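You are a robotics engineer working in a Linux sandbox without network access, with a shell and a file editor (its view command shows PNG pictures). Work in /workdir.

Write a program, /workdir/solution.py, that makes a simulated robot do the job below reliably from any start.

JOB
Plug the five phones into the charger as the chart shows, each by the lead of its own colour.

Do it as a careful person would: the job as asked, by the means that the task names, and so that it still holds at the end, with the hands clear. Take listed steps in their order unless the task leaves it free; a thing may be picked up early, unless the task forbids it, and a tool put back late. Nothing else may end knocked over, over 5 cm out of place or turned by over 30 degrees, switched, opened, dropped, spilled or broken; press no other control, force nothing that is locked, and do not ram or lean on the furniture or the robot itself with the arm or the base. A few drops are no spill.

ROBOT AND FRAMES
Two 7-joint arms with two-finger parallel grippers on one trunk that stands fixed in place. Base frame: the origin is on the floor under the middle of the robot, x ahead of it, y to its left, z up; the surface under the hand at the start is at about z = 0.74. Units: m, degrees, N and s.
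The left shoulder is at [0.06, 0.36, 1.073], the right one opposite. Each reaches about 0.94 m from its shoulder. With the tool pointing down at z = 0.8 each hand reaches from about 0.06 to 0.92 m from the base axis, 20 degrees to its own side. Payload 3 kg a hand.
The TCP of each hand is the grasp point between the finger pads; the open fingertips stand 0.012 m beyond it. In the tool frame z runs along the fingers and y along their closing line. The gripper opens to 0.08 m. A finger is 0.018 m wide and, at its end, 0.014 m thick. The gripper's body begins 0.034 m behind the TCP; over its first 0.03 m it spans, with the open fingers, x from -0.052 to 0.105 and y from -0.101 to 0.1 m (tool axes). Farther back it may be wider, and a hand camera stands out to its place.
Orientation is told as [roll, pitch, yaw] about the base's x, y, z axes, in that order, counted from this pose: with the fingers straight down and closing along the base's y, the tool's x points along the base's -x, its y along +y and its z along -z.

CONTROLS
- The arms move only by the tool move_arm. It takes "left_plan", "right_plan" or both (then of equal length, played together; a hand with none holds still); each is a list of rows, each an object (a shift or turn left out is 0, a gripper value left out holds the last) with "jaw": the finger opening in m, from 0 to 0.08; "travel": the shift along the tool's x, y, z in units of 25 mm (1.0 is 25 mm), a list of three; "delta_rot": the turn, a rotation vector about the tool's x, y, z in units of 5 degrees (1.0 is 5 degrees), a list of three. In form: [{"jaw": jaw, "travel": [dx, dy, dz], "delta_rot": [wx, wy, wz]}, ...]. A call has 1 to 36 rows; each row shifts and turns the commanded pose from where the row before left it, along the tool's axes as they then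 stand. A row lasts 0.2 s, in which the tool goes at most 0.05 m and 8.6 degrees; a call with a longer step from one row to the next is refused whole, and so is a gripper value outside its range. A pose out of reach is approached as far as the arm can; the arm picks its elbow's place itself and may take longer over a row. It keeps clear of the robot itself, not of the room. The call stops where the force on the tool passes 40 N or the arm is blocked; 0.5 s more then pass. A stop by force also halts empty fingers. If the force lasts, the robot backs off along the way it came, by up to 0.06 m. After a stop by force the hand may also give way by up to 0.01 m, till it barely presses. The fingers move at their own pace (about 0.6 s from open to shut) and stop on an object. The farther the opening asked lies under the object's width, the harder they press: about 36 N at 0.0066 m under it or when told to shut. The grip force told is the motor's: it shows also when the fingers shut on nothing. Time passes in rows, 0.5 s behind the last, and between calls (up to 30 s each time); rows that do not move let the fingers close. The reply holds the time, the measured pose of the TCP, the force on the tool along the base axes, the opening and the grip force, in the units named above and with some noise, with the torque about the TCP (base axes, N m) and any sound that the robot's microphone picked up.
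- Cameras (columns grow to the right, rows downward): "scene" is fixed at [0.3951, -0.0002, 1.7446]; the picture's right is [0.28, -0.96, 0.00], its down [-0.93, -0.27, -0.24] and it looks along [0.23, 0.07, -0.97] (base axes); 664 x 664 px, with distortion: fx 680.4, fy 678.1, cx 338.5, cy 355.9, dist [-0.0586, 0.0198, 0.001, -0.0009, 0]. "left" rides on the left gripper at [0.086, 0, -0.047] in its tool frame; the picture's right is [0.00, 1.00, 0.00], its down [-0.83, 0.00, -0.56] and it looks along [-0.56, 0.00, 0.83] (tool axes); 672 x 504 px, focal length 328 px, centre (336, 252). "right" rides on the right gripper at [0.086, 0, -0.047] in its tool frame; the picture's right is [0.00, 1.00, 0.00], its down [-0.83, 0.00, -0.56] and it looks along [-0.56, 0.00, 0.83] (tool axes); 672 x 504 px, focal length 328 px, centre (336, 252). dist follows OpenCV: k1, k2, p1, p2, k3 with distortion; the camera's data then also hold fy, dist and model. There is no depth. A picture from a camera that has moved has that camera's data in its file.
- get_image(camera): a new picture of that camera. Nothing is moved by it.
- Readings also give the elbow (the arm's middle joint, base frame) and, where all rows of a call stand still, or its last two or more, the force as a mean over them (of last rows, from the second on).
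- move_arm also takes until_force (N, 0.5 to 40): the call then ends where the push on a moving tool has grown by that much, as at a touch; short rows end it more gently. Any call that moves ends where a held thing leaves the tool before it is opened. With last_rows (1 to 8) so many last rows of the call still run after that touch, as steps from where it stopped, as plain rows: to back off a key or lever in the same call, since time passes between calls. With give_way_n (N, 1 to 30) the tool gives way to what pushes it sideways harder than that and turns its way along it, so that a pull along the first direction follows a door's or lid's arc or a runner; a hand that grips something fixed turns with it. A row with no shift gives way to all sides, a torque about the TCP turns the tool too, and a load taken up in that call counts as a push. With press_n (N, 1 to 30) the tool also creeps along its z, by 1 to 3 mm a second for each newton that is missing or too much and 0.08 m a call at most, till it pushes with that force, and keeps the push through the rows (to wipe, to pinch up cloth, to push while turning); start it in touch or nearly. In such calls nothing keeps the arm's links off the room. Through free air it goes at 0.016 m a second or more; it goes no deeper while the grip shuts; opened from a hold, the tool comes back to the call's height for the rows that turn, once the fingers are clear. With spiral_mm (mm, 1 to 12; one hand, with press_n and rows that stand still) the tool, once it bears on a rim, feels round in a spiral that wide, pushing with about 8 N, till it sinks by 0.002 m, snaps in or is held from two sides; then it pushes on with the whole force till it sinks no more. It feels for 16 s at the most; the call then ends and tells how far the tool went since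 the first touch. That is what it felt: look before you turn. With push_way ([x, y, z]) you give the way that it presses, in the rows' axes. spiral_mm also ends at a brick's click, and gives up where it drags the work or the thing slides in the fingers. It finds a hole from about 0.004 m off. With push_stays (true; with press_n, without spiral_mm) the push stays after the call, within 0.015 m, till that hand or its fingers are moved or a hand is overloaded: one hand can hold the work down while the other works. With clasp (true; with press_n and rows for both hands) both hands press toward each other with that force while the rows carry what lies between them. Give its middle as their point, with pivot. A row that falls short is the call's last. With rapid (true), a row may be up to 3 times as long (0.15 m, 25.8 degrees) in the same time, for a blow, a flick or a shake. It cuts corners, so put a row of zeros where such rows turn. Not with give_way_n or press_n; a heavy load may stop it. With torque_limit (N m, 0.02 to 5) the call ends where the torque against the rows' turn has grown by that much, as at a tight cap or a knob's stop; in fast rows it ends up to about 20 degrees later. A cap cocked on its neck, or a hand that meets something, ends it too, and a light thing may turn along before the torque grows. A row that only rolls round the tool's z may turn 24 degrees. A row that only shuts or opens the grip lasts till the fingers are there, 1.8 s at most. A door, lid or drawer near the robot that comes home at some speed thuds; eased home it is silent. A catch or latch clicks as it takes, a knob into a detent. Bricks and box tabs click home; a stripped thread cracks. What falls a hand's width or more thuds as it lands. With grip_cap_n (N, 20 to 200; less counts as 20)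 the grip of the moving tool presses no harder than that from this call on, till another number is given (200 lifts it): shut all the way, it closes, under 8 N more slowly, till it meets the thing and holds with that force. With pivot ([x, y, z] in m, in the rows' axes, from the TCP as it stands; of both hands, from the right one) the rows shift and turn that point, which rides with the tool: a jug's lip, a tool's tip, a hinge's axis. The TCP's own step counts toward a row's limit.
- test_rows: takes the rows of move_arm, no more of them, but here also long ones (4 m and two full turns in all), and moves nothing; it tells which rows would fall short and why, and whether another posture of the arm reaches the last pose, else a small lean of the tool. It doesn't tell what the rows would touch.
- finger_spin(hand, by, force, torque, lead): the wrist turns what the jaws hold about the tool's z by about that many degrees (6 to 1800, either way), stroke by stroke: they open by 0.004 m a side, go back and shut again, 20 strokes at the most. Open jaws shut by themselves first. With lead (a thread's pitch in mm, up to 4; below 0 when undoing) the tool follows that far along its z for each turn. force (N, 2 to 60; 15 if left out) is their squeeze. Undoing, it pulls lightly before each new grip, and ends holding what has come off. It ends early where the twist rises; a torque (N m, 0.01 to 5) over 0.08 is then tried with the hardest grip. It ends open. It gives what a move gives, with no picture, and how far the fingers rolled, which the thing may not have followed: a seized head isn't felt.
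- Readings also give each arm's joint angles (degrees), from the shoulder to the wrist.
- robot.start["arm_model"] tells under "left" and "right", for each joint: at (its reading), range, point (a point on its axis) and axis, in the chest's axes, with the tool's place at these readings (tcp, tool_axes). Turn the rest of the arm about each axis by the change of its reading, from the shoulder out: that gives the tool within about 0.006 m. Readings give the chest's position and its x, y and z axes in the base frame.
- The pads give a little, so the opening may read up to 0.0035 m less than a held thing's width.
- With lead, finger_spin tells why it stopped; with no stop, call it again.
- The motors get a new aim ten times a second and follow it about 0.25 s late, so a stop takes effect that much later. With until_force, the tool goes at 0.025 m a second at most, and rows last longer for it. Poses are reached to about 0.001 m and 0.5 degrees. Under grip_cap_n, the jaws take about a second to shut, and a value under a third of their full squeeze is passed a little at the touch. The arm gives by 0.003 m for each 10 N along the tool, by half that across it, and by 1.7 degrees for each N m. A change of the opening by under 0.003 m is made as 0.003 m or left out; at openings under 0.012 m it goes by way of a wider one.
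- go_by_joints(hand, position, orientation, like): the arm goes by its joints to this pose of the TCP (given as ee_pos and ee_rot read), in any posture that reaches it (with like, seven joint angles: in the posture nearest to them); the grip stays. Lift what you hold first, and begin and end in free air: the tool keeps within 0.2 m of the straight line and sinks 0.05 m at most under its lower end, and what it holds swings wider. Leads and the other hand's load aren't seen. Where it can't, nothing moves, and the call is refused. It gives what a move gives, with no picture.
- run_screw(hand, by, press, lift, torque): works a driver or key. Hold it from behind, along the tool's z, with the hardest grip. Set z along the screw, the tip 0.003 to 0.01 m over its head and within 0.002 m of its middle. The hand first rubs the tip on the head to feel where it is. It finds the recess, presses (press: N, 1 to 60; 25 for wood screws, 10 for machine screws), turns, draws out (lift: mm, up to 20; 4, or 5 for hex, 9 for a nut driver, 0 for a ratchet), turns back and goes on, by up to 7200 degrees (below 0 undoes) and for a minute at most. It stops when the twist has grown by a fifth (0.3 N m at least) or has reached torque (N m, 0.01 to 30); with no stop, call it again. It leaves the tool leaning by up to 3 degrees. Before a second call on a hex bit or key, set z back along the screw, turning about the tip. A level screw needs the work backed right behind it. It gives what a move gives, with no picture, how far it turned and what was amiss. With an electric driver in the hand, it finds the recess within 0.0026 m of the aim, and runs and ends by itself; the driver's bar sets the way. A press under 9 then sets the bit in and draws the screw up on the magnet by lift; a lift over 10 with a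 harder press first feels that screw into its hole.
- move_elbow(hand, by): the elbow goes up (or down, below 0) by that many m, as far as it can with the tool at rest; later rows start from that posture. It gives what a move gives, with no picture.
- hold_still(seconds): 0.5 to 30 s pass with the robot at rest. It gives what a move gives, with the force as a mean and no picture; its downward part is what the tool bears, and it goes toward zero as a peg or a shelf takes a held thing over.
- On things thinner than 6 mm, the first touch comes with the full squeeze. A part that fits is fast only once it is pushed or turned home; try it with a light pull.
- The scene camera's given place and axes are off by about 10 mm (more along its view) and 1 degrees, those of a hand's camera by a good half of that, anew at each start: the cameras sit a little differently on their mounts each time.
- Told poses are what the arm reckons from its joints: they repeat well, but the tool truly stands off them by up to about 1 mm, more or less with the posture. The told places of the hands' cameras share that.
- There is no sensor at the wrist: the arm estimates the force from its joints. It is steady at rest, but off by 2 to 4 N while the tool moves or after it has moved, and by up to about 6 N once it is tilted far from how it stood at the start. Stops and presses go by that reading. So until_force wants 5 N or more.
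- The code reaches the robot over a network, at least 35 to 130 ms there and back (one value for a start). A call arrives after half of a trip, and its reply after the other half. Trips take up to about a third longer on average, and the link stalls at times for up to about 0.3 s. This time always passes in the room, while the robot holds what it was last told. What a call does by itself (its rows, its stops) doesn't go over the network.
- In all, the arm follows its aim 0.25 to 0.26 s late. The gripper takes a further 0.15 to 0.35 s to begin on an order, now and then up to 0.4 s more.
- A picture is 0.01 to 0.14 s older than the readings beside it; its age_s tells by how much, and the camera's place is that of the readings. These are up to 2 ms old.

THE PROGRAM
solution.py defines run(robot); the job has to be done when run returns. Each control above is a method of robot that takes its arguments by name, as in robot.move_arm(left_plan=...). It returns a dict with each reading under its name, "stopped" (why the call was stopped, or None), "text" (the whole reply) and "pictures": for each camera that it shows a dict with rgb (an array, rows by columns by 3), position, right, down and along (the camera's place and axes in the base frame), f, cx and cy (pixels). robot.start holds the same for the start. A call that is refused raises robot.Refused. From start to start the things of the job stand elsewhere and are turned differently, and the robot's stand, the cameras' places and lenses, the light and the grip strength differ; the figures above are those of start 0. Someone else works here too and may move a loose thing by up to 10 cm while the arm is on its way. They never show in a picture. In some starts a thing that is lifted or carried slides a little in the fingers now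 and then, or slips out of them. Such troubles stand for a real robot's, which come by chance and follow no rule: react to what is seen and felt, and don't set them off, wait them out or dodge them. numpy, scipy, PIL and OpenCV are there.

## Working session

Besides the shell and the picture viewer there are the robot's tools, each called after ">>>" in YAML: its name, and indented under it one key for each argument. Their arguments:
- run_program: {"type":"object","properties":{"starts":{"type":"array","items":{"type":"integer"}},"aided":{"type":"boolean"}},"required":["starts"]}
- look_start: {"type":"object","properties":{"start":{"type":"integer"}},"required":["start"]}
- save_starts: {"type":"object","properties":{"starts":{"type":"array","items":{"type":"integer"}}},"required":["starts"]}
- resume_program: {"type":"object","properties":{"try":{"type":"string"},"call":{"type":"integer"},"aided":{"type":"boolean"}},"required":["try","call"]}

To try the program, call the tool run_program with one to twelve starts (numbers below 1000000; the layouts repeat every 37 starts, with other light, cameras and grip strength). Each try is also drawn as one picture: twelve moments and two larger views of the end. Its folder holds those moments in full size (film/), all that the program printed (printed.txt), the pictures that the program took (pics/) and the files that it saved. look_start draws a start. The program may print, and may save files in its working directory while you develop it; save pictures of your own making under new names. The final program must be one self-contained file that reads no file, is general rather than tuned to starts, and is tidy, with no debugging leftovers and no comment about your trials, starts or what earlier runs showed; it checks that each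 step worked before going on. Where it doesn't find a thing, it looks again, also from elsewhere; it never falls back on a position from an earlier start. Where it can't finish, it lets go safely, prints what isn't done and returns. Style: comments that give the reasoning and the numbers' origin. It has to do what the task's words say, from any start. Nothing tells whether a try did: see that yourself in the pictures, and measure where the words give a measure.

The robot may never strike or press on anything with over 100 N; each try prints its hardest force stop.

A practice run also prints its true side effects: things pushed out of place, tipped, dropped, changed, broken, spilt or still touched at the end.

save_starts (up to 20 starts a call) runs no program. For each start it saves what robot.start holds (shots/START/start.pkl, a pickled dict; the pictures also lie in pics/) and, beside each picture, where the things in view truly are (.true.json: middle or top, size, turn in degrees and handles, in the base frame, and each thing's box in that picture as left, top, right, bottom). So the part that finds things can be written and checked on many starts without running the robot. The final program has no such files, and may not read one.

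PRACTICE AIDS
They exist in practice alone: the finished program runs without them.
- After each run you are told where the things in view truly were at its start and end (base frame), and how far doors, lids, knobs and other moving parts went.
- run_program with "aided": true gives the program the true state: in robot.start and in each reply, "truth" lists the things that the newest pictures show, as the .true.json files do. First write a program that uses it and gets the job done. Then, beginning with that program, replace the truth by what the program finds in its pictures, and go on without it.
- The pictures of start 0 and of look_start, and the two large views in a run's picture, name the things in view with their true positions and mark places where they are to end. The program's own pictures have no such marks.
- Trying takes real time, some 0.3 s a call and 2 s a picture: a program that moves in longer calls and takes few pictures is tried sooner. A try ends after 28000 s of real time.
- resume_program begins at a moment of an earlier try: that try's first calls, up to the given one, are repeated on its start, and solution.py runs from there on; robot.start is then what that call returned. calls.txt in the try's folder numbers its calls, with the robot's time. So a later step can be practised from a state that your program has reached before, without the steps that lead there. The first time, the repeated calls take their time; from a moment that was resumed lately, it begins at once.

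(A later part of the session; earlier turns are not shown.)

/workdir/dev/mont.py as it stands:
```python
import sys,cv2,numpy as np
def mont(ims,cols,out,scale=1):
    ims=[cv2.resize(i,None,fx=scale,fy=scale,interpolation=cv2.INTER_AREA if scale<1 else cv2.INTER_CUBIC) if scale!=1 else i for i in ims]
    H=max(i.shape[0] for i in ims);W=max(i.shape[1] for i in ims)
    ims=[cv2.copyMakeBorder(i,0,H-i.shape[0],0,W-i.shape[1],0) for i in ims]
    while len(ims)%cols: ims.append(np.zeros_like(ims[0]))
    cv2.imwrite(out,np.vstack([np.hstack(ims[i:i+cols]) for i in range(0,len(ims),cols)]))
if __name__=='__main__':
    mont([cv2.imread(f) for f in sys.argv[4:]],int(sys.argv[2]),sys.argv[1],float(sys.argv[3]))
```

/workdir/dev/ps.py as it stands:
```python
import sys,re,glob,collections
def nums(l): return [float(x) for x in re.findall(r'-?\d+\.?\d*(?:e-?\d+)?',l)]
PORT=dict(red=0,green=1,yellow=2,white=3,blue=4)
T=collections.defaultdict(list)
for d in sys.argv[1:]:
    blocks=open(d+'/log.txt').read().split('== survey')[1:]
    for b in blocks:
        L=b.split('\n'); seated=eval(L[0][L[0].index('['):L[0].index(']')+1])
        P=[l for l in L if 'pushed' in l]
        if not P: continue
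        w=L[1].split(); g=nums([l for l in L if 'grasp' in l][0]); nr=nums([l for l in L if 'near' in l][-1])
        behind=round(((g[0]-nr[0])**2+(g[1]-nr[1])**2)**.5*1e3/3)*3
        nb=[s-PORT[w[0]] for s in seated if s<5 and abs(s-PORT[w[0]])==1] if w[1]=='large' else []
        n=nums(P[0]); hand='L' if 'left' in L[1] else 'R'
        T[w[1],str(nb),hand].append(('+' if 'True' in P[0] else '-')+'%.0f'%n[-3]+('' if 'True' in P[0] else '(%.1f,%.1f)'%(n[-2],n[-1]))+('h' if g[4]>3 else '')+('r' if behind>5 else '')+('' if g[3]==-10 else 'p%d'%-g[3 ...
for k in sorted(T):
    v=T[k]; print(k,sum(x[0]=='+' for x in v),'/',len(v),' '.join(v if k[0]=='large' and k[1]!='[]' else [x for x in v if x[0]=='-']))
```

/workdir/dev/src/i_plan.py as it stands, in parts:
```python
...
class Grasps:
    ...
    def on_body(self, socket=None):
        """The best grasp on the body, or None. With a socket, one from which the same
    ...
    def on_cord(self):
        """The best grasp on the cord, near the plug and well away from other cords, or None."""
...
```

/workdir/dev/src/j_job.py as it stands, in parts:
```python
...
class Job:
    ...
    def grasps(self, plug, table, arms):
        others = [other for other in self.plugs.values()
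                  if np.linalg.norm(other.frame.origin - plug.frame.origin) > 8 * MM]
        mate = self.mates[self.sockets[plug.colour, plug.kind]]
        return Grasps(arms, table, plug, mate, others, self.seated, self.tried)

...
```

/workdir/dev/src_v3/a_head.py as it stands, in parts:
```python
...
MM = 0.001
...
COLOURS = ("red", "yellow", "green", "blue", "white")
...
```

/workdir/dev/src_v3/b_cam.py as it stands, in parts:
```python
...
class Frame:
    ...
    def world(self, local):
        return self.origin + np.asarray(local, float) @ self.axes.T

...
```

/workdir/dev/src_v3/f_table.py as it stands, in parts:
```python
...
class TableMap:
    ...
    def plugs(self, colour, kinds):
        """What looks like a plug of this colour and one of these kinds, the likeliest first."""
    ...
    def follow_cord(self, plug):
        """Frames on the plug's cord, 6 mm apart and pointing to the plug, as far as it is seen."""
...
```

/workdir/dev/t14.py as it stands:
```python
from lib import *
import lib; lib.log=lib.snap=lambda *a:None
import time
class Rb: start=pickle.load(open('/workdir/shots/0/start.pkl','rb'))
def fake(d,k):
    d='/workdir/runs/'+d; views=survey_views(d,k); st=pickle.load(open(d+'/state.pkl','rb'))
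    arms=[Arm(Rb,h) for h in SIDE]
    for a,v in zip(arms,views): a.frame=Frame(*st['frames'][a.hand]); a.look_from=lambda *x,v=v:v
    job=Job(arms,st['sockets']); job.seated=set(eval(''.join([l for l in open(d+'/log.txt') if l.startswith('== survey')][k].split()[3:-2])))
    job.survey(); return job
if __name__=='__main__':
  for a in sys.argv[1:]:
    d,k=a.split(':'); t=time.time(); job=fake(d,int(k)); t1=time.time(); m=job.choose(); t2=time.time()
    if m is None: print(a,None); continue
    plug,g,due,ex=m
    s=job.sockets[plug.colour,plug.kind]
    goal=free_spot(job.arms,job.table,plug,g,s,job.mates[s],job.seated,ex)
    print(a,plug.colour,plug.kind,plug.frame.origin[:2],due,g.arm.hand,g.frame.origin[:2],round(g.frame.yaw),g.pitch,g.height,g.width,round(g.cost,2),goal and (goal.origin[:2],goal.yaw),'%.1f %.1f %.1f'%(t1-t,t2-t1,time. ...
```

>>> run_program:
  starts: [17,18,20,22,23,28,29,30,31,32]
  aided: true

```text
start 17: the program ran to its end; ended at 621 s after 343 calls; force stops 0; side effects: none; picture: runs/023_start17/film.png
truly, at the start (base frame, m): red charging lead middle [0.524, 0.229, 0.743]; red small plug middle [0.645, 0.175, 0.744], turned -126.0 degrees; red large plug middle [0.611, 0.122, 0.744], turned -128.0 degrees; yellow charging lead middle [0.632, 0.181, 0.742]; yellow small plug middle [0.763, 0.164, 0.744], turned -114.0 degrees; yellow large plug middle [0.746, 0.102, 0.744], turned -113.0 degrees; green charging lead middle [0.62, -0.013, 0.742]; green small plug middle [0.736, 0.058, 0.744], turned -72.0 degrees; green large plug middle [0.756, -0.003, 0.744], turned -72.0 degrees; blue charging lead middle [0.538, -0.192, 0.743]; blue small plug middle [0.661, -0.201, 0.744], turned -75.0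 degrees; blue large plug middle [0.671, -0.135, 0.744], turned -78.0 degrees; white charging lead middle [0.523, -0.277, 0.743]; white small plug middle [0.661, -0.337, 0.744], turned -105.0 degrees; white large plug middle [0.64, -0.271, 0.744], turned -108.0 degrees; phone body middle [0.577, -0.618, 0.748], turned -90.0 degrees
truly, at the end (base frame, m): red charging lead middle [0.66, 0.08, 0.758]; red small plug middle [0.776, 0.206, 0.774], turned -88.0 degrees; red large plug middle [0.776, -0.045, 0.774], turned -91.0 degrees; yellow charging lead middle [0.641, 0.155, 0.749]; yellow small plug middle [0.776, 0.123, 0.774], turned -90.0 degrees; yellow large plug middle [0.745, 0.102, 0.744], turned -102.0 degrees; green charging lead middle [0.648, -0.016, 0.755]; green small plug middle [0.776, 0.039, 0.774], turned -90.0 degrees; green large plug middle [0.776, -0.077, 0.774], turned -89.0 degrees; blue charging lead middle [0.648, -0.223, 0.755]; blue small plug middle [0.776, -0.251, 0.773], turned -90.0 degrees; blue large plug middle [0.776, -0.166, 0.774], turned -90.0 degrees; white charging lead middle [0.653, -0.233, 0.757]; white small plug middle [0.776, -0.335, 0.774], turned -90.0 degrees; white large plug middle [0.776, -0.135, 0.774], turned -91.0 degrees; phone body middle [0.577, -0.618, 0.748], turned -90.0 degrees
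truly, parts that move: brown box right front ear turns from 90 (shut) to 0 (open) degrees: -0 at the start, -0 to -0 on the way, -0 at the end
Not done (no plug that is due can be seen and taken). Plugs that are not in: yellow large.
moves 13 {0: 2, 1: 2, 2: 0, 4: 2, 5: 2}

start 18: the program ran to its end; ended at 606 s after 339 calls; force stops 0; side effects: none; picture: runs/023_start18/film.png
truly, at the start (base frame, m): red charging lead middle [0.604, 0.229, 0.742]; red small plug middle [0.721, 0.298, 0.744], turned -73.0 degrees; red large plug middle [0.74, 0.236, 0.744], turned -73.0 degrees; yellow charging lead middle [0.527, 0.061, 0.743]; yellow small plug middle [0.621, 0.159, 0.744], turned -57.0 degrees; yellow large plug middle [0.655, 0.105, 0.745], turned -57.0 degrees; green charging lead middle [0.602, 0.122, 0.744]; green small plug middle [0.731, 0.084, 0.744], turned -126.0 degrees; green large plug middle [0.693, 0.032, 0.744], turned -126.0 degrees; blue charging lead middle [0.612, 0.029, 0.743]; blue small plug middle [0.701, -0.072, 0.744], turned -125.0 degrees; blue large plug middle [0.738, -0.02, 0.744], turned -125.0 degrees; white charging lead middle [0.567, -0.26, 0.742]; white small plug middle [0.702, -0.277, 0.744], turned -84.0 degrees; white large plug middle [0.695, -0.213, 0.744], turned -84.0 degrees
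truly, at the end (base frame, m): red charging lead middle [0.66, 0.182, 0.757]; red small plug middle [0.776, 0.307, 0.774], turned -90.0 degrees; red large plug middle [0.776, 0.055, 0.774], turned -93.0 degrees; yellow charging lead middle [0.657, 0.103, 0.755]; yellow small plug middle [0.776, 0.223, 0.774], turned -89.0 degrees; yellow large plug middle [0.775, -0.004, 0.774], turned -99.0 degrees; green charging lead middle [0.65, 0.079, 0.757]; green small plug middle [0.776, 0.139, 0.774], turned -90.0 degrees; green large plug middle [0.776, 0.024, 0.774], turned -92.0 degrees; blue charging lead middle [0.67, -0.056, 0.756]; blue small plug middle [0.776, -0.151, 0.774], turned -90.0 degrees; blue large plug middle [0.775, -0.067, 0.774], turned -84.0 degrees; white charging lead middle [0.653, -0.136, 0.756]; white small plug middle [0.776, -0.235, 0.774], turned -90.0 degrees; white large plug middle [0.776, -0.036, 0.774], turned -90.0 degrees; phone body middle [0.577, -0.518, 0.748], turned -90.0 degrees
truly, parts that move: brown box right front ear turns from 90 (shut) to 0 (open) degrees: -0 at the start, -0 to -0 on the way, -0 at the end
All five phones are plugged in as the chart shows.
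moves 14 {0: 3, 1: 2, 2: 2}

start 20: the program ran to its end; ended at 525 s after 304 calls; force stops 0; side effects: none; picture: runs/023_start20/film.png
truly, at the start (base frame, m): red charging lead middle [0.446, 0.198, 0.743]; red small plug middle [0.55, 0.28, 0.744], turned -56.0 degrees; red large plug middle [0.571, 0.245, 0.745], turned -60.0 degrees; yellow charging lead middle [0.494, 0.155, 0.743]; yellow small plug middle [0.625, 0.175, 0.744], turned -99.0 degrees; yellow large plug middle [0.625, 0.114, 0.745], turned -89.0 degrees; green charging lead middle [0.547, 0.082, 0.743]; green small plug middle [0.679, 0.069, 0.744], turned -105.0 degrees; green large plug middle [0.662, 0.008, 0.744], turned -107.0 degrees; blue charging lead middle [0.52, -0.177, 0.743]; blue small plug middle [0.644, -0.13, 0.744], turned -62.0 degrees; blue large plug middle [0.614, -0.075, 0.744], turned -59.0 degrees; white charging lead middle [0.585, -0.183, 0.743]; white small plug middle [0.712, -0.226, 0.744], turned -95.0 degrees; white large plug middle [0.72, -0.163, 0.744], turned -97.0 degrees; phone screen middle [0.619, -0.518, 0.751], turned -90.0 degrees
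truly, at the end (base frame, m): red charging lead middle [0.61, 0.181, 0.758]; red small plug middle [0.726, 0.307, 0.774], turned -90.0 degrees; red large plug middle [0.726, 0.055, 0.774], turned -91.0 degrees; yellow charging lead middle [0.607, 0.109, 0.757]; yellow small plug middle [0.726, 0.223, 0.774], turned -90.0 degrees; yellow large plug middle [0.726, -0.006, 0.774], turned -90.0 degrees; green charging lead middle [0.597, 0.08, 0.755]; green small plug middle [0.726, 0.139, 0.774], turned -90.0 degrees; green large plug middle [0.726, 0.024, 0.774], turned -87.0 degrees; blue charging lead middle [0.597, -0.121, 0.756]; blue small plug middle [0.726, -0.151, 0.774], turned -90.0 degrees; blue large plug middle [0.726, -0.066, 0.774], turned -90.0 degrees; white charging lead middle [0.619, -0.174, 0.759]; white small plug middle [0.726, -0.235, 0.774], turned -90.0 degrees; white large plug middle [0.723, -0.062, 0.746], turned -21.0 degrees; phone body middle [0.527, -0.518, 0.748], turned -90.0 degrees
Not done (no plug that is due can be seen and taken). Plugs that are not in: white large.
moves 12 {0: 2, 2: 2}

start 22: the program ran to its end; ended at 742 s after 403 calls; force stops 0; side effects: none; picture: runs/023_start22/film.png
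truly, at the start (base frame, m): red charging lead middle [0.638, 0.146, 0.742]; red small plug middle [0.772, 0.166, 0.744], turned -95.0 degrees; red large plug middle [0.766, 0.102, 0.744], turned -95.0 degrees; yellow charging lead middle [0.55, -0.019, 0.742]; yellow small plug middle [0.674, 0.036, 0.744], turned -80.0 degrees; yellow large plug middle [0.686, -0.027, 0.744], turned -80.0 degrees; green charging lead middle [0.624, -0.082, 0.745]; green small plug middle [0.755, -0.111, 0.744], turned -118.0 degrees; green large plug middle [0.725, -0.168, 0.744], turned -118.0 degrees; blue charging lead middle [0.53, -0.183, 0.742]; blue small plug middle [0.665, -0.173, 0.744], turned -72.0 degrees; blue large plug middle [0.645, -0.112, 0.744], turned -72.0 degrees; white charging lead middle [0.546, -0.329, 0.742]; white small plug middle [0.662, -0.399, 0.744], turned -107.0 degrees; white large plug middle [0.681, -0.337, 0.744], turned -107.0 degrees; boxed battery middle [0.699, 0.36, 0.748], turned -90.0 degrees
truly, at the end (base frame, m): red charging lead middle [0.66, 0.032, 0.758]; red small plug middle [0.776, 0.157, 0.774], turned -90.0 degrees; red large plug middle [0.776, -0.095, 0.774], turned -91.0 degrees; yellow charging lead middle [0.656, -0.04, 0.757]; yellow small plug middle [0.776, 0.073, 0.774], turned -90.0 degrees; yellow large plug middle [0.776, -0.155, 0.774], turned -92.0 degrees; green charging lead middle [0.648, -0.072, 0.757]; green small plug middle [0.776, -0.011, 0.774], turned -90.0 degrees; green large plug middle [0.776, -0.126, 0.775], turned -89.0 degrees; blue charging lead middle [0.646, -0.259, 0.757]; blue small plug middle [0.776, -0.301, 0.774], turned -90.0 degrees; blue large plug middle [0.776, -0.216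, 0.774], turned -88.0 degrees; white charging lead middle [0.653, -0.286, 0.758]; white small plug middle [0.776, -0.385, 0.774], turned -90.0 degrees; white large plug middle [0.776, -0.185, 0.774], turned -92.0 degrees; boxed battery middle [0.699, 0.36, 0.748], turned -90.0 degrees
truly, parts that move: brown box right front ear turns from 90 (shut) to 0 (open) degrees: -0 at the start, -0 to -0 on the way, -0 at the end
All five phones are plugged in as the chart shows.
moves 18 {0: 2, 2: 4, 4: 4, 7: 2}

start 23: the program ran to its end; ended at 775 s after 420 calls; force stops 0; side effects: none; picture: runs/023_start23/film.png
truly, at the start (base frame, m): red charging lead middle [0.44, 0.186, 0.742]; red small plug middle [0.573, 0.161, 0.744], turned -114.0 degrees; red large plug middle [0.547, 0.102, 0.744], turned -114.0 degrees; yellow charging lead middle [0.402, -0.032, 0.742]; yellow small plug middle [0.529, 0.017, 0.744], turned -83.0 degrees; yellow large plug middle [0.537, -0.047, 0.744], turned -83.0 degrees; green charging lead middle [0.53, -0.121, 0.743]; green small plug middle [0.619, -0.019, 0.744], turned -55.0 degrees; green large plug middle [0.657, -0.071, 0.744], turned -55.0 degrees; blue charging lead middle [0.5, -0.174, 0.743]; blue small plug middle [0.635, -0.181, 0.744], turned -79.0 degrees; blue large plug middle [0.623, -0.118, 0.745], turned -79.0 degrees; white charging lead middle [0.491, -0.422, 0.742]; white small plug middle [0.625, -0.403, 0.744], turned -68.0 degrees; white large plug middle [0.602, -0.344, 0.744], turned -68.0 degrees
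truly, at the end (base frame, m): red charging lead middle [0.56, 0.033, 0.757]; red small plug middle [0.676, 0.157, 0.774], turned -90.0 degrees; red large plug middle [0.676, -0.095, 0.774], turned -94.0 degrees; yellow charging lead middle [0.557, -0.043, 0.757]; yellow small plug middle [0.676, 0.073, 0.774], turned -90.0 degrees; yellow large plug middle [0.676, -0.157, 0.774], turned -85.0 degrees; green charging lead middle [0.506, -0.099, 0.75]; green small plug middle [0.676, -0.011, 0.774], turned -90.0 degrees; green large plug middle [0.561, -0.168, 0.745], turned -64.0 degrees; blue charging lead middle [0.549, -0.239, 0.758]; blue small plug middle [0.676, -0.301, 0.774], turned -90.0 degrees; blue large plug middle [0.676, -0.216, 0.773], turned -90.0 degrees; white charging lead middle [0.552, -0.288, 0.757]; white small plug middle [0.676, -0.385, 0.774], turned -90.0 degrees; white large plug middle [0.673, -0.186, 0.774], turned -88.0 degrees; boxed battery middle [0.599, 0.36, 0.748], turned -90.0 degrees
truly, parts that move: brown box right side turns from 90 (shut) to 0 (open) degrees: 0 at the start, 0 to 0 on the way, 0 at the end
Not done (no plug that is due can be seen and taken). Plugs that are not in: green large.
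moves 19 {1: 9, 2: 2}

start 28: the program ran to its end; ended at 622 s after 343 calls; force stops 1, the hardest at 40 N; side effects: none; picture: runs/023_start28/film.png
truly, at the start (base frame, m): red charging lead middle [0.503, 0.136, 0.742]; red small plug middle [0.616, 0.19, 0.744], turned -64.0 degrees; red large plug middle [0.644, 0.132, 0.744], turned -64.0 degrees; yellow charging lead middle [0.432, 0.069, 0.742]; yellow small plug middle [0.564, 0.1, 0.744], turned -91.0 degrees; yellow large plug middle [0.564, 0.036, 0.744], turned -91.0 degrees; green charging lead middle [0.473, -0.093, 0.742]; green small plug middle [0.577, -0.006, 0.744], turned -64.0 degrees; green large plug middle [0.606, -0.064, 0.744], turned -64.0 degrees; blue charging lead middle [0.482, -0.221, 0.742]; blue small plug middle [0.616, -0.238, 0.744], turned -84.0 degrees; blue large plug middle [0.609, -0.175, 0.744], turned -84.0 degrees; white charging lead middle [0.482, -0.358, 0.742]; white small plug middle [0.618, -0.354, 0.744], turned -75.0 degrees; white large plug middle [0.601, -0.292, 0.744], turned -75.0 degrees
truly, at the end (base frame, m): red charging lead middle [0.562, 0.09, 0.756]; red small plug middle [0.676, 0.207, 0.774], turned -90.0 degrees; red large plug middle [0.676, -0.046, 0.774], turned -91.0 degrees; yellow charging lead middle [0.557, 0.01, 0.757]; yellow small plug middle [0.676, 0.123, 0.774], turned -90.0 degrees; yellow large plug middle [0.676, -0.106, 0.774], turned -90.0 degrees; green charging lead middle [0.547, -0.023, 0.755]; green small plug middle [0.676, 0.039, 0.774], turned -90.0 degrees; green large plug middle [0.676, -0.077, 0.774], turned -86.0 degrees; blue charging lead middle [0.547, -0.213, 0.756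]; blue small plug middle [0.676, -0.251, 0.774], turned -90.0 degrees; blue large plug middle [0.676, -0.166, 0.775], turned -89.0 degrees; white charging lead middle [0.551, -0.242, 0.759]; white small plug middle [0.676, -0.335, 0.774], turned -90.0 degrees; white large plug middle [0.675, -0.138, 0.774], turned -79.0 degrees; boxed battery middle [0.599, 0.41, 0.748], turned -90.0 degrees
All five phones are plugged in as the chart shows.
moves 13 {0: 3, 2: 2}

start 29: the program ran to its end; ended at 657 s after 351 calls; force stops 0; side effects: none; picture: runs/023_start29/film.png
truly, at the start (base frame, m): red charging lead middle [0.621, 0.141, 0.742]; red small plug middle [0.75, 0.182, 0.744], turned -86.0 degrees; red large plug middle [0.755, 0.119, 0.744], turned -86.0 degrees; yellow charging lead middle [0.583, 0.02, 0.742]; yellow small plug middle [0.701, 0.087, 0.744], turned -74.0 degrees; yellow large plug middle [0.719, 0.026, 0.744], turned -74.0 degrees; green charging lead middle [0.584, -0.109, 0.742]; green small plug middle [0.708, -0.054, 0.744], turned -79.0 degrees; green large plug middle [0.72, -0.117, 0.744], turned -79.0 degrees; blue charging lead middle [0.602, -0.296, 0.742]; blue small plug middle [0.729, -0.26, 0.744], turned -63.0 degrees; blue large plug middle [0.705, -0.201, 0.744], turned -60.0 degrees; white charging lead middle [0.563, -0.385, 0.743]; white small plug middle [0.705, -0.398, 0.744], turned -88.0 degrees; white large plug middle [0.682, -0.346, 0.745], turned -90.0 degrees; boxed battery middle [0.699, 0.36, 0.748], turned -90.0 degrees
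truly, at the end (base frame, m): red charging lead middle [0.661, 0.033, 0.759]; red small plug middle [0.776, 0.157, 0.774], turned -90.0 degrees; red large plug middle [0.776, -0.096, 0.774], turned -90.0 degrees; yellow charging lead middle [0.657, -0.041, 0.758]; yellow small plug middle [0.776, 0.073, 0.774], turned -90.0 degrees; yellow large plug middle [0.776, -0.156, 0.774], turned -90.0 degrees; green charging lead middle [0.647, -0.067, 0.753]; green small plug middle [0.776, -0.011, 0.773], turned -89.0 degrees; green large plug middle [0.774, -0.127, 0.774], turned -86.0 degrees; blue charging lead middle [0.646, -0.263, 0.755]; blue small plug middle [0.776, -0.301, 0.774], turned -90.0 degrees; blue large plug middle [0.776, -0.216, 0.774], turned -87.0 degrees; white charging lead middle [0.651, -0.292, 0.758]; white small plug middle [0.776, -0.385, 0.774], turned -90.0 degrees; white large plug middle [0.775, -0.188, 0.774], turned -80.0 degrees; brown box right front ear middle [0.563, 0.482, 0.741], turned to -0.0 degrees (shut 90.0, open 0.0)
truly, parts that move: brown box right front ear turns from 90 (shut) to 0 (open) degrees: -0 at the start, -0 to -0 on the way, -0 at the end
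All five phones are plugged in as the chart shows.
moves 13 {0: 3, 2: 2}

start 30: the program ran to its end; ended at 616 s after 351 calls; force stops 0; side effects: none; picture: runs/023_start30/film.png
truly, at the start (base frame, m): red charging lead middle [0.554, 0.336, 0.742]; red small plug middle [0.687, 0.31, 0.744], turned -115.0 degrees; red large plug middle [0.661, 0.252, 0.744], turned -115.0 degrees; yellow charging lead middle [0.425, 0.032, 0.741]; yellow small plug middle [0.559, 0.052, 0.744], turned -95.0 degrees; yellow large plug middle [0.554, -0.012, 0.745], turned -95.0 degrees; green charging lead middle [0.568, -0.02, 0.742]; green small plug middle [0.7, 0.009, 0.744], turned -91.0 degrees; green large plug middle [0.699, -0.055, 0.744], turned -91.0 degrees; blue charging lead middle [0.484, -0.16, 0.744]; blue small plug middle [0.617, -0.129, 0.744], turned -68.0 degrees; blue large plug middle [0.587, -0.074, 0.744], turned -63.0 degrees; white charging lead middle [0.511, -0.209, 0.742]; white small plug middle [0.632, -0.269, 0.744], turned -103.0 degrees; white large plug middle [0.647, -0.207, 0.744], turned -99.0 degrees; boxed battery middle [0.649, 0.46, 0.748], turned -90.0 degrees
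truly, at the end (base frame, m): red charging lead middle [0.61, 0.132, 0.756]; red small plug middle [0.726, 0.257, 0.773], turned -89.0 degrees; red large plug middle [0.726, 0.005, 0.774], turned -92.0 degrees; yellow charging lead middle [0.606, 0.059, 0.758]; yellow small plug middle [0.726, 0.173, 0.774], turned -90.0 degrees; yellow large plug middle [0.726, -0.056, 0.774], turned -92.0 degrees; green charging lead middle [0.598, 0.033, 0.755]; green small plug middle [0.726, 0.089, 0.774], turned -90.0 degrees; green large plug middle [0.726, -0.026, 0.774], turned -88.0 degrees; blue charging lead middle [0.598, -0.173, 0.756]; blue small plug middle [0.726, -0.201, 0.774], turned -90.0 degrees; blue large plug middle [0.726, -0.116, 0.774], turned -89.0 degrees; white charging lead middle [0.603, -0.183, 0.757]; white small plug middle [0.726, -0.285, 0.774], turned -90.0 degrees; white large plug middle [0.726, -0.085, 0.774], turned -92.0 degrees; phone body middle [0.527, -0.568, 0.748], turned -90.0 degrees
truly, parts that move: brown box right front ear turns from 90 (shut) to 0 (open) degrees: -0 at the start, -0 to -0 on the way, -0 at the end
All five phones are plugged in as the chart shows.
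moves 15 {2: 4, 3: 2, 8: 2}

start 31: the program ran to its end; ended at 587 s after 333 calls; force stops 0; side effects: none; picture: runs/023_start31/film.png
truly, at the start (base frame, m): red charging lead middle [0.615, 0.278, 0.742]; red small plug middle [0.75, 0.27, 0.744], turned -107.0 degrees; red large plug middle [0.731, 0.208, 0.744], turned -107.0 degrees; yellow charging lead middle [0.565, 0.083, 0.742]; yellow small plug middle [0.695, 0.121, 0.744], turned -87.0 degrees; yellow large plug middle [0.698, 0.057, 0.744], turned -87.0 degrees; green charging lead middle [0.611, -0.024, 0.742]; green small plug middle [0.737, -0.005, 0.744], turned -85.0 degrees; green large plug middle [0.743, -0.068, 0.744], turned -85.0 degrees; blue charging lead middle [0.539, -0.117, 0.742]; blue small plug middle [0.673, -0.134, 0.744], turned -83.0 degrees; blue large plug middle [0.666, -0.07, 0.744], turned -83.0 degrees; white charging lead middle [0.595, -0.28, 0.742]; white small plug middle [0.731, -0.281, 0.744], turned -76.0 degrees; white large plug middle [0.716, -0.218, 0.744], turned -76.0 degrees; boxed battery middle [0.699, 0.46, 0.748], turned -90.0 degrees
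truly, at the end (base frame, m): red charging lead middle [0.66, 0.131, 0.758]; red small plug middle [0.776, 0.257, 0.774], turned -90.0 degrees; red large plug middle [0.776, 0.004, 0.774], turned -91.0 degrees; yellow charging lead middle [0.657, 0.061, 0.756]; yellow small plug middle [0.776, 0.173, 0.774], turned -90.0 degrees; yellow large plug middle [0.776, -0.056, 0.774], turned -90.0 degrees; green charging lead middle [0.65, 0.049, 0.754]; green small plug middle [0.776, 0.089, 0.774], turned -90.0 degrees; green large plug middle [0.775, -0.025, 0.773], turned -95.0 degrees; blue charging lead middle [0.646, -0.163, 0.755]; blue small plug middle [0.776, -0.201, 0.774], turned -90.0 degrees; blue large plug middle [0.776, -0.116, 0.774], turned -87.0 degrees; white charging lead middle [0.651, -0.193, 0.758]; white small plug middle [0.776, -0.285, 0.774], turned -90.0 degrees; white large plug middle [0.775, -0.088, 0.774], turned -78.0 degrees; phone body middle [0.577, -0.568, 0.748], turned -90.0 degrees
truly, parts that move: brown box right front ear turns from 90 (shut) to 0 (open) degrees: -0 at the start, -0 to -0 on the way, -0 at the end
All five phones are plugged in as the chart shows.
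moves 14 {2: 2, 3: 2, 7: 3}

start 32: the program ran to its end; ended at 573 s after 303 calls; force stops 0; side effects: none; picture: runs/023_start32/film.png
truly, at the start (base frame, m): red charging lead middle [0.539, 0.367, 0.742]; red small plug middle [0.672, 0.34, 0.744], turned -115.0 degrees; red large plug middle [0.646, 0.282, 0.744], turned -115.0 degrees; yellow charging lead middle [0.605, 0.23, 0.742]; yellow small plug middle [0.74, 0.227, 0.744], turned -105.0 degrees; yellow large plug middle [0.724, 0.165, 0.744], turned -105.0 degrees; green charging lead middle [0.581, 0.02, 0.743]; green small plug middle [0.668, 0.128, 0.744], turned -53.0 degrees; green large plug middle [0.702, 0.074, 0.744], turned -56.0 degrees; blue charging lead middle [0.55, -0.071, 0.742]; blue small plug middle [0.681, -0.101, 0.744], turned -93.0 degrees; blue large plug middle [0.682, -0.037, 0.744], turned -88.0 degrees; white charging lead middle [0.521, -0.178, 0.742]; white small plug middle [0.654, -0.207, 0.744], turned -89.0 degrees; white large plug middle [0.653, -0.143, 0.744], turned -89.0 degrees; phone body middle [0.577, -0.468, 0.748], turned -90.0 degrees
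truly, at the end (base frame, m): red charging lead middle [0.66, 0.231, 0.757]; red small plug middle [0.776, 0.357, 0.774], turned -90.0 degrees; red large plug middle [0.776, 0.104, 0.774], turned -90.0 degrees; yellow charging lead middle [0.657, 0.159, 0.757]; yellow small plug middle [0.776, 0.273, 0.774], turned -90.0 degrees; yellow large plug middle [0.776, 0.044, 0.774], turned -90.0 degrees; green charging lead middle [0.647, 0.132, 0.753]; green small plug middle [0.776, 0.189, 0.774], turned -90.0 degrees; green large plug middle [0.775, 0.075, 0.773], turned -95.0 degrees; blue charging lead middle [0.647, -0.063, 0.755]; blue small plug middle [0.776, -0.101, 0.774], turned -90.0 degrees; blue large plug middle [0.776, -0.016, 0.774], turned -88.0 degrees; white charging lead middle [0.651, -0.093, 0.758]; white small plug middle [0.776, -0.185, 0.774], turned -90.0 degrees; white large plug middle [0.775, 0.012, 0.774], turned -79.0 degrees; phone body middle [0.577, -0.468, 0.748], turned -90.0 degrees
All five phones are plugged in as the chart shows.
moves 12 {0: 2, 2: 2}
```

```bash
cd /workdir; python3 dev/lg.py -q runs/023_start*; python3 dev/ps.py runs/023_*
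```

```text
023_start17: wS | bS | gS | #3 rL -176,231,-37 L WAIT MOVE p-10 high ->-183,390,7 | yS | #5 bL -116,-29,16 R WAIT MOVE p-10 ->-133,9,25 | wL | bL | #8 gL -32,101,17 R cord MOVEcord@-57,94 p-10 c0.5 gap1.5 ->-85,62,18 | gL | #10 rS -158,287,-31 L cord MOVEcord@-231,330 p0 c1.1 gap2.3 ->-240,384,-32 | #11 rS -186,324,-46 L D p-10 high c0.1 no1 (0,0,2)no1 (8,0,1.3)no2 (16,0,2.3)no2 (0,0,-2.5)no1 (0,1.5,0)no1 (0,-1.5,0)no1 (-8,0,-4.5)OK7 | #12 rL -111,408,90 L D p-18 high c0.3 no5 (0,0,2)no5 (8,0,1.3)OK9 | #13 | #14 | #15
023_start18: rS | wS | bS | #3 rL -48,241,16 L WAIT MOVE p-10 ->-103,259,25 | #4 rL -80,251,7 L WAIT MOVE p-10 ->-123,259,10 | #5 yL -143,94,53 L WAIT MOVE p-10 ->-153,9,17 | yS | gS | bL | rL | #10 gL -65,-21,-36 R cord MOVEcord@-101,2 p0 c0.7 gap2.3 ->-134,39,-25 | gL | #12 yL -90,-32,-6 R D p-10 high c0.6 no7 (0,0,2)no7 (8,0,1.3)OK10 | #13 wL -91,-206,-3 R [spread 0.0202] D p-10 high OK10 | #14
023_start20: rS | wS | #2 wL -18,-157,-7 R WAIT nearl0.77 MOVE p-18 ->-63,-71,25 | #3 rL -128,227,-26 L WAIT MOVE p-10 ->-143,261,-17 | yS | bS | gL | #7 yL -111,111,4 L WAIT MOVE p-10 high c0.3 ->-173,169,25 | gS | #9 yL -132,150,28 R D p-10 high c0.6 no7 (0,0,2)OK10 | rL | bL | #12 | #13 | #14
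023_start22: rS | wS | bS | #3 rL -20,259,-3 L WAIT MOVE p-10 ->-83,270,5 | yS | #5 yL -102,128,12 R WAIT MOVE p-10 ->-133,169,25 | #6 yL -96,145,-9 R WAIT MOVE p-10 ->-143,170,-5 | #7 yL -124,149,-27 L WAIT MOVE p-10 ->-153,171,-25 | #8 gS -32,46,-23 R D p-18 | gS | #10 bL -143,46,40 R WAIT MOVE p-10 high ->-183,-21,25 | yL | #12 bL -179,-5,62 R WAIT MOVE p-10 c0.2 ->-85,82,25 | #13 bL -88,79,30 R WAIT MOVE p-10 ->-113,79,25 | gL | wL | #16 bL -105,83,53 R D p-10 high no2 (0,0,2)no5 (8,0,1.3)OK10 | rL | #18
023_start23: rS | yS | wS | bS | #4 yL -142,108,-29 R WAIT MOVE p-10 ->-233,81,-25 | gS | wL | bL | yL | #9 gL -19,78,73 R cord MOVEcord@-165,-23 p0 c2.2 gap2.3 ->-165,-23,-73 | #10 gL -18,78,67 R cord MOVEcord@-86,-29 p-25 c1.4 gap0.0 | #11 gL -17,78,68 R cord MOVEcord@-168,-19 p0 c2.2 gap2.1 ->-168,-19,-67 | rL | #13 gL -17,78,66 R cord MOVEcord@-172,-13 p0 c2.2 gap2.1 ->-172,-13,-73 | #14 gL -17,77,63 R cord MOVEcord@-80,-18 p0 c2.0 gap2.5 ->-127,-19,24 | #15 gL -30,38,43 R cord MOVEcord@-91,-13 p0 c0.9 gap2.3 ->-159,-35,30 | #16 gL -78,-25,17 R cord MOVE p-10 high c0.3 ->-103,-89,-11 | #17 gL -105,-91,-16 R [spread 0.0212] MOVE p-10 high c1.8 ->-113,-31,10 | #18 gL -107,-34,14 R cord MOVE p-10 high c0.1 ->-133,-11,24 | #19 | #20 | #21
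023_start28: rS | bS | #2 wS -70,-249,17 R D p-10 TOUCH0.1 OK6 | #3 rL -44,236,23 L WAIT MOVE p-10 ->-63,91,-21 | yS | gL | bL | wL | #8 yL -125,142,0 L WAIT cord MOVEcord@-157,142 p0 c0.6 gap1.8 ->-223,134,-2 | #9 yL -171,97,-37 R [spread 0.0211] D p-10 high OK9 | #10 rL -69,99,-33 L WAIT MOVE p-10 ->-63,81,-25 | gS | #12 rL -61,82,-33 R D p-10 high no-1 (0,0,2)no-1 (8,0,1.3)no2 (16,0,2.3)no5 (0,0,-2.5)no8 (0,1.5,0)no5 (0,-1.5,0)no5 (-8,0,-4.5)OK13 | #13
023_start29: wS | bS | gS | yS | rS | bL | gL | wL | #8 yL -67,180,26 L cord MOVEcord@-89,168 p0 c0.5 gap2.0 ->-123,169,25 | #9 rL -33,274,6 L WAIT cord MOVEcord@-64,270 p-25 c0.6 gap2.0 ->-122,266,6 | #10 yL -72,167,9 R [spread 0.0205] D p-10 high c0.2 OK10 | #11 rL -86,267,5 R D p-10 high no2 (0,0,2)no3 (8,0,1.3)no3 (16,0,2.3)no7 (0,0,-2.5)no5 (0,1.5,0)no5 (0,-1.5,0)no5 (-8,0,-4.5)no4 (23,0,2.3)no9 ->-129,251,-4 | rL | #13
023_start30: rS | yS | wS | #3 wL -90,-149,-19 R WAIT MOVE p-10 ->-73,-60,8 | #4 yL -181,42,-55 L WAIT MOVE p-10 ->-223,161,-20 | #5 yL -210,124,-63 L WAIT MOVE p-10 ->-173,171,-25 | gS | #7 yL -162,150,-47 L WAIT MOVE p-10 high gap15.5 ->-133,181,-25 | gL | #9 yL -126,172,-32 R D p-10 high gap15.5 OK9 | #10 rL -67,302,-3 L D p-10 high c0.3 gap15.5 OK9 | #11 bS -120,-76,30 R MOVE p-10 high c1.5 ->-123,-140,2 | #12 wL -57,-119,20 R D p-10 high gap15.5 OK9 | bS | #14 bL -147,-14,41 R D p-10 high gap15.5 OK9 | #15
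023_start31: rS | yS | wS | #3 wL -71,-164,13 R WAIT MOVE p-10 ->-93,-180,7 | bS | gL | bL | wL | #8 gS -48,51,-3 L WAIT cord MOVEcord@-141,72 p0 c1.1 gap2.5 ->-177,101,-19 | #9 gS -59,78,-4 L WAIT MOVE p-18 c0.2 ->-65,172,25 | #10 yL -88,113,-9 L WAIT MOVE p-10 ->-63,91,-12 | gS | #12 yL -60,89,-13 R [spread 0.0208] D p-10 high OK10 | #13 rL -56,264,-10 L cord D p-10 high OK10 | #14
023_start32: rS | bS | wS | #3 rL -142,239,-25 L WAIT MOVE p-10 high ->-143,261,-18 | yS | gL | #6 yL -63,122,-14 L WAIT MOVE p-10 ->-103,180,9 | gS | bL | wL | #10 yL -89,173,1 L [spread 0.0211] D p-10 high OK10 | rL | #12
('large', '[-1, 1]', 'L') 1 / 1 +10hr
('large', '[-1, 1]', 'R') 4 / 4 +10hr +9hr +10hr +10hr
('large', '[-1]', 'L') 1 / 1 +9hr
('large', '[-1]', 'R') 6 / 9 +9hr -7(-0.2,0.4)h -7(-0.3,0.4)h +11hr -2(-0.3,-0.3)hr +9h +9hr +9hr +9hr
('large', '[1]', 'L') 6 / 7 -5(-0.1,0.8)hp18 +11hr +9hr +9hr +10hr +10hr +10hr
('large', '[1]', 'R') 6 / 8 +12hr +11hr +9hr --1(2.7,-1.0)hr +9hr -2(0.5,-1.0)hr +12hr +10hr
('large', '[]', 'L') 3 / 3 
('large', '[]', 'R') 15 / 15 
('small', '[]', 'L') 26 / 27 -1(-0.7,-0.9)h
('small', '[]', 'R') 23 / 23 
```

```bash
cd /workdir; python3 dev/mont.py v/a.png 3 0.56 runs/023_start17/map{00,03,04,05,10,13}.png runs/023_start20/map{02,03,05,06,11,12}.png runs/023_start23/map{00,04,05,06,09,18}.png
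```

```text
(no output)
```

View /workdir/v/a.png

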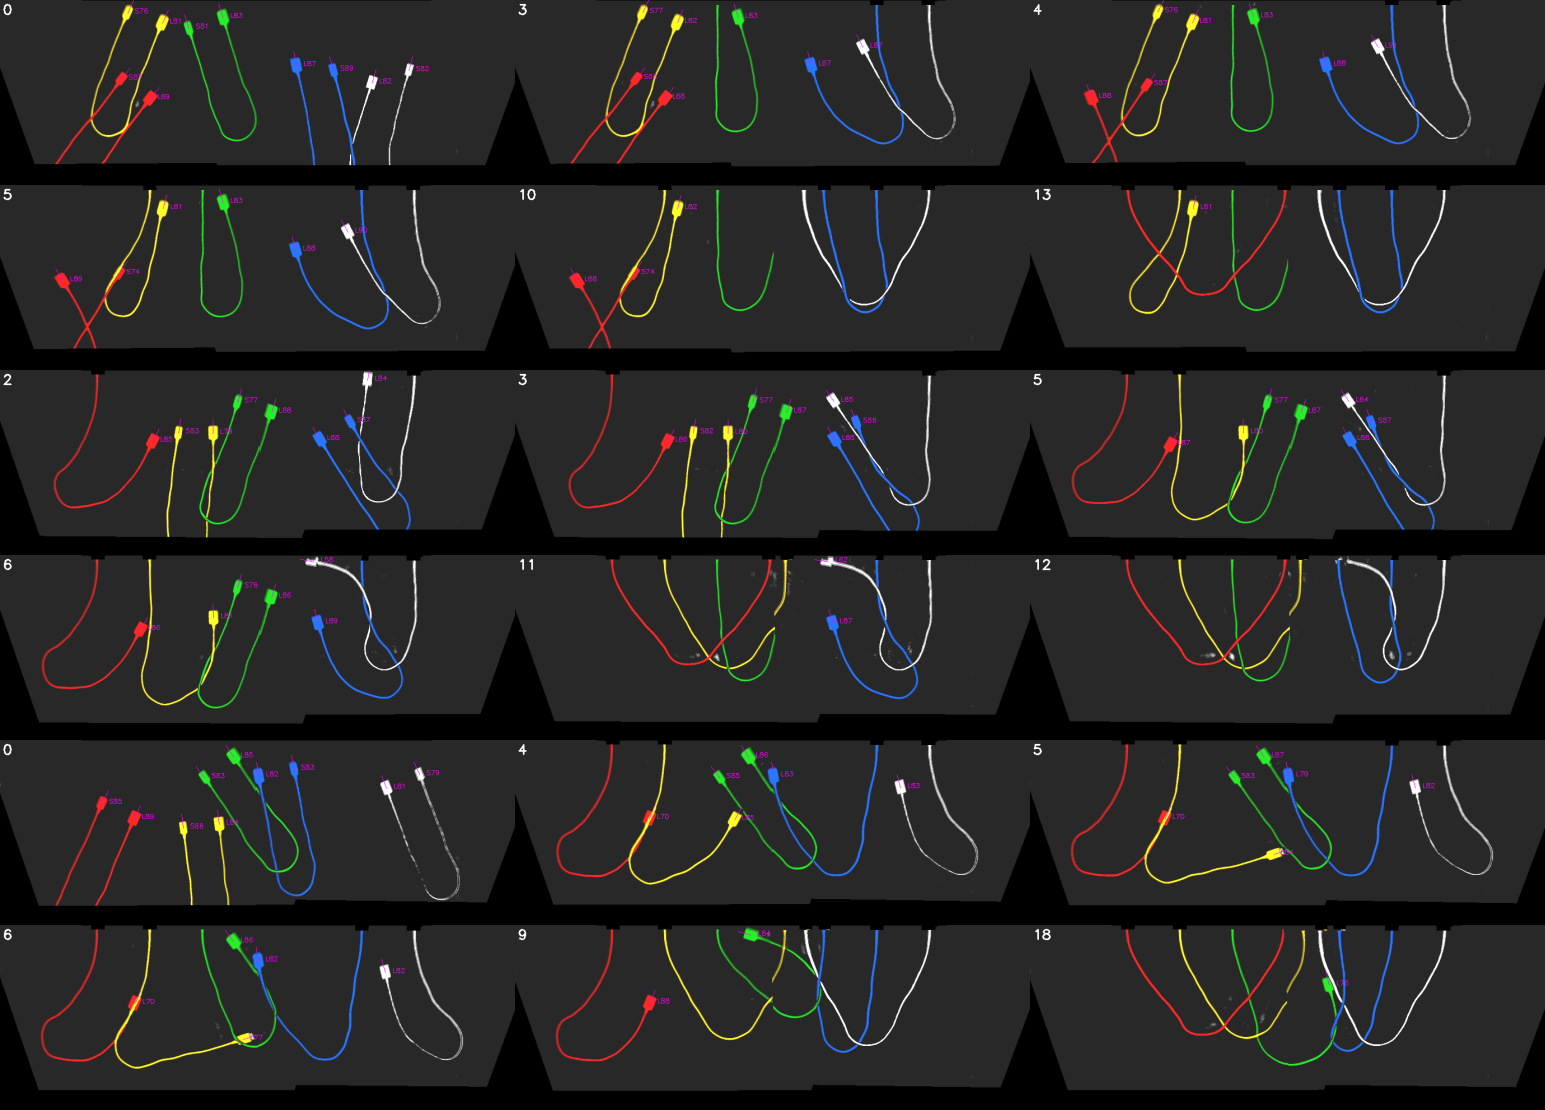

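```bash
cd /workdir/dev; cat > t15.py <<'E'
from t14 import *
def draw(job,name,extra=()):
    M=job.table; pal=np.array([[0,0,255],[0,220,255],[0,200,0],[255,80,0],[255,255,255]])
    im=np.clip(sum((M.cords[c]+M.bodies[c])[...,None]*pal[i]*0.4 for i,c in enumerate(COLOURS))+M.seen[...,None]*40,0,255).astype(np.uint8)[::-1,::-1].copy()
    px=lambda p:(int(im.shape[1]-(p[1]-M.low[1])/MM),int(im.shape[0]-(p[0]-M.low[0])/MM))
    for key,p in job.plugs.items():
        for f in M.follow_cord(p): cv2.circle(im,px(f.origin),1,(255,0,255),-1)
        G=job.grasps(p,M,job.arms)
        for g,col in ((G.on_cord(),(255,255,0)),(G.on_body(),(0,128,255))):
            if g:
                for s in(-1,1): cv2.polylines(im,[np.int32([px(q) for q in g.frame.world([[x,s*y,0] for x,y in((-.009,g.opening/2),(.009,g.opening/2),(.009,g.opening/2+.014),(-.009,g.opening/2+.014))])])],True,col,1)
    cv2.putText(im,name[4:],(130,290),0,0.6,(255,255,255),1)
    return im[:300,100:760]
if __name__=='__main__':
    ims=[]
    for a in sys.argv[1:]:
        d,k=a.split(':'); ims.append(draw(fake(d,int(k)),a))
    mont(ims,2,'/workdir/v/a.png',1.1)
E
python3 t15.py 023_start17:13 023_start20:6 023_start20:12 023_start23:6 023_start23:9 020_start22:11 020_start20:11 022_start17:10
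```

```text
(no output)
```

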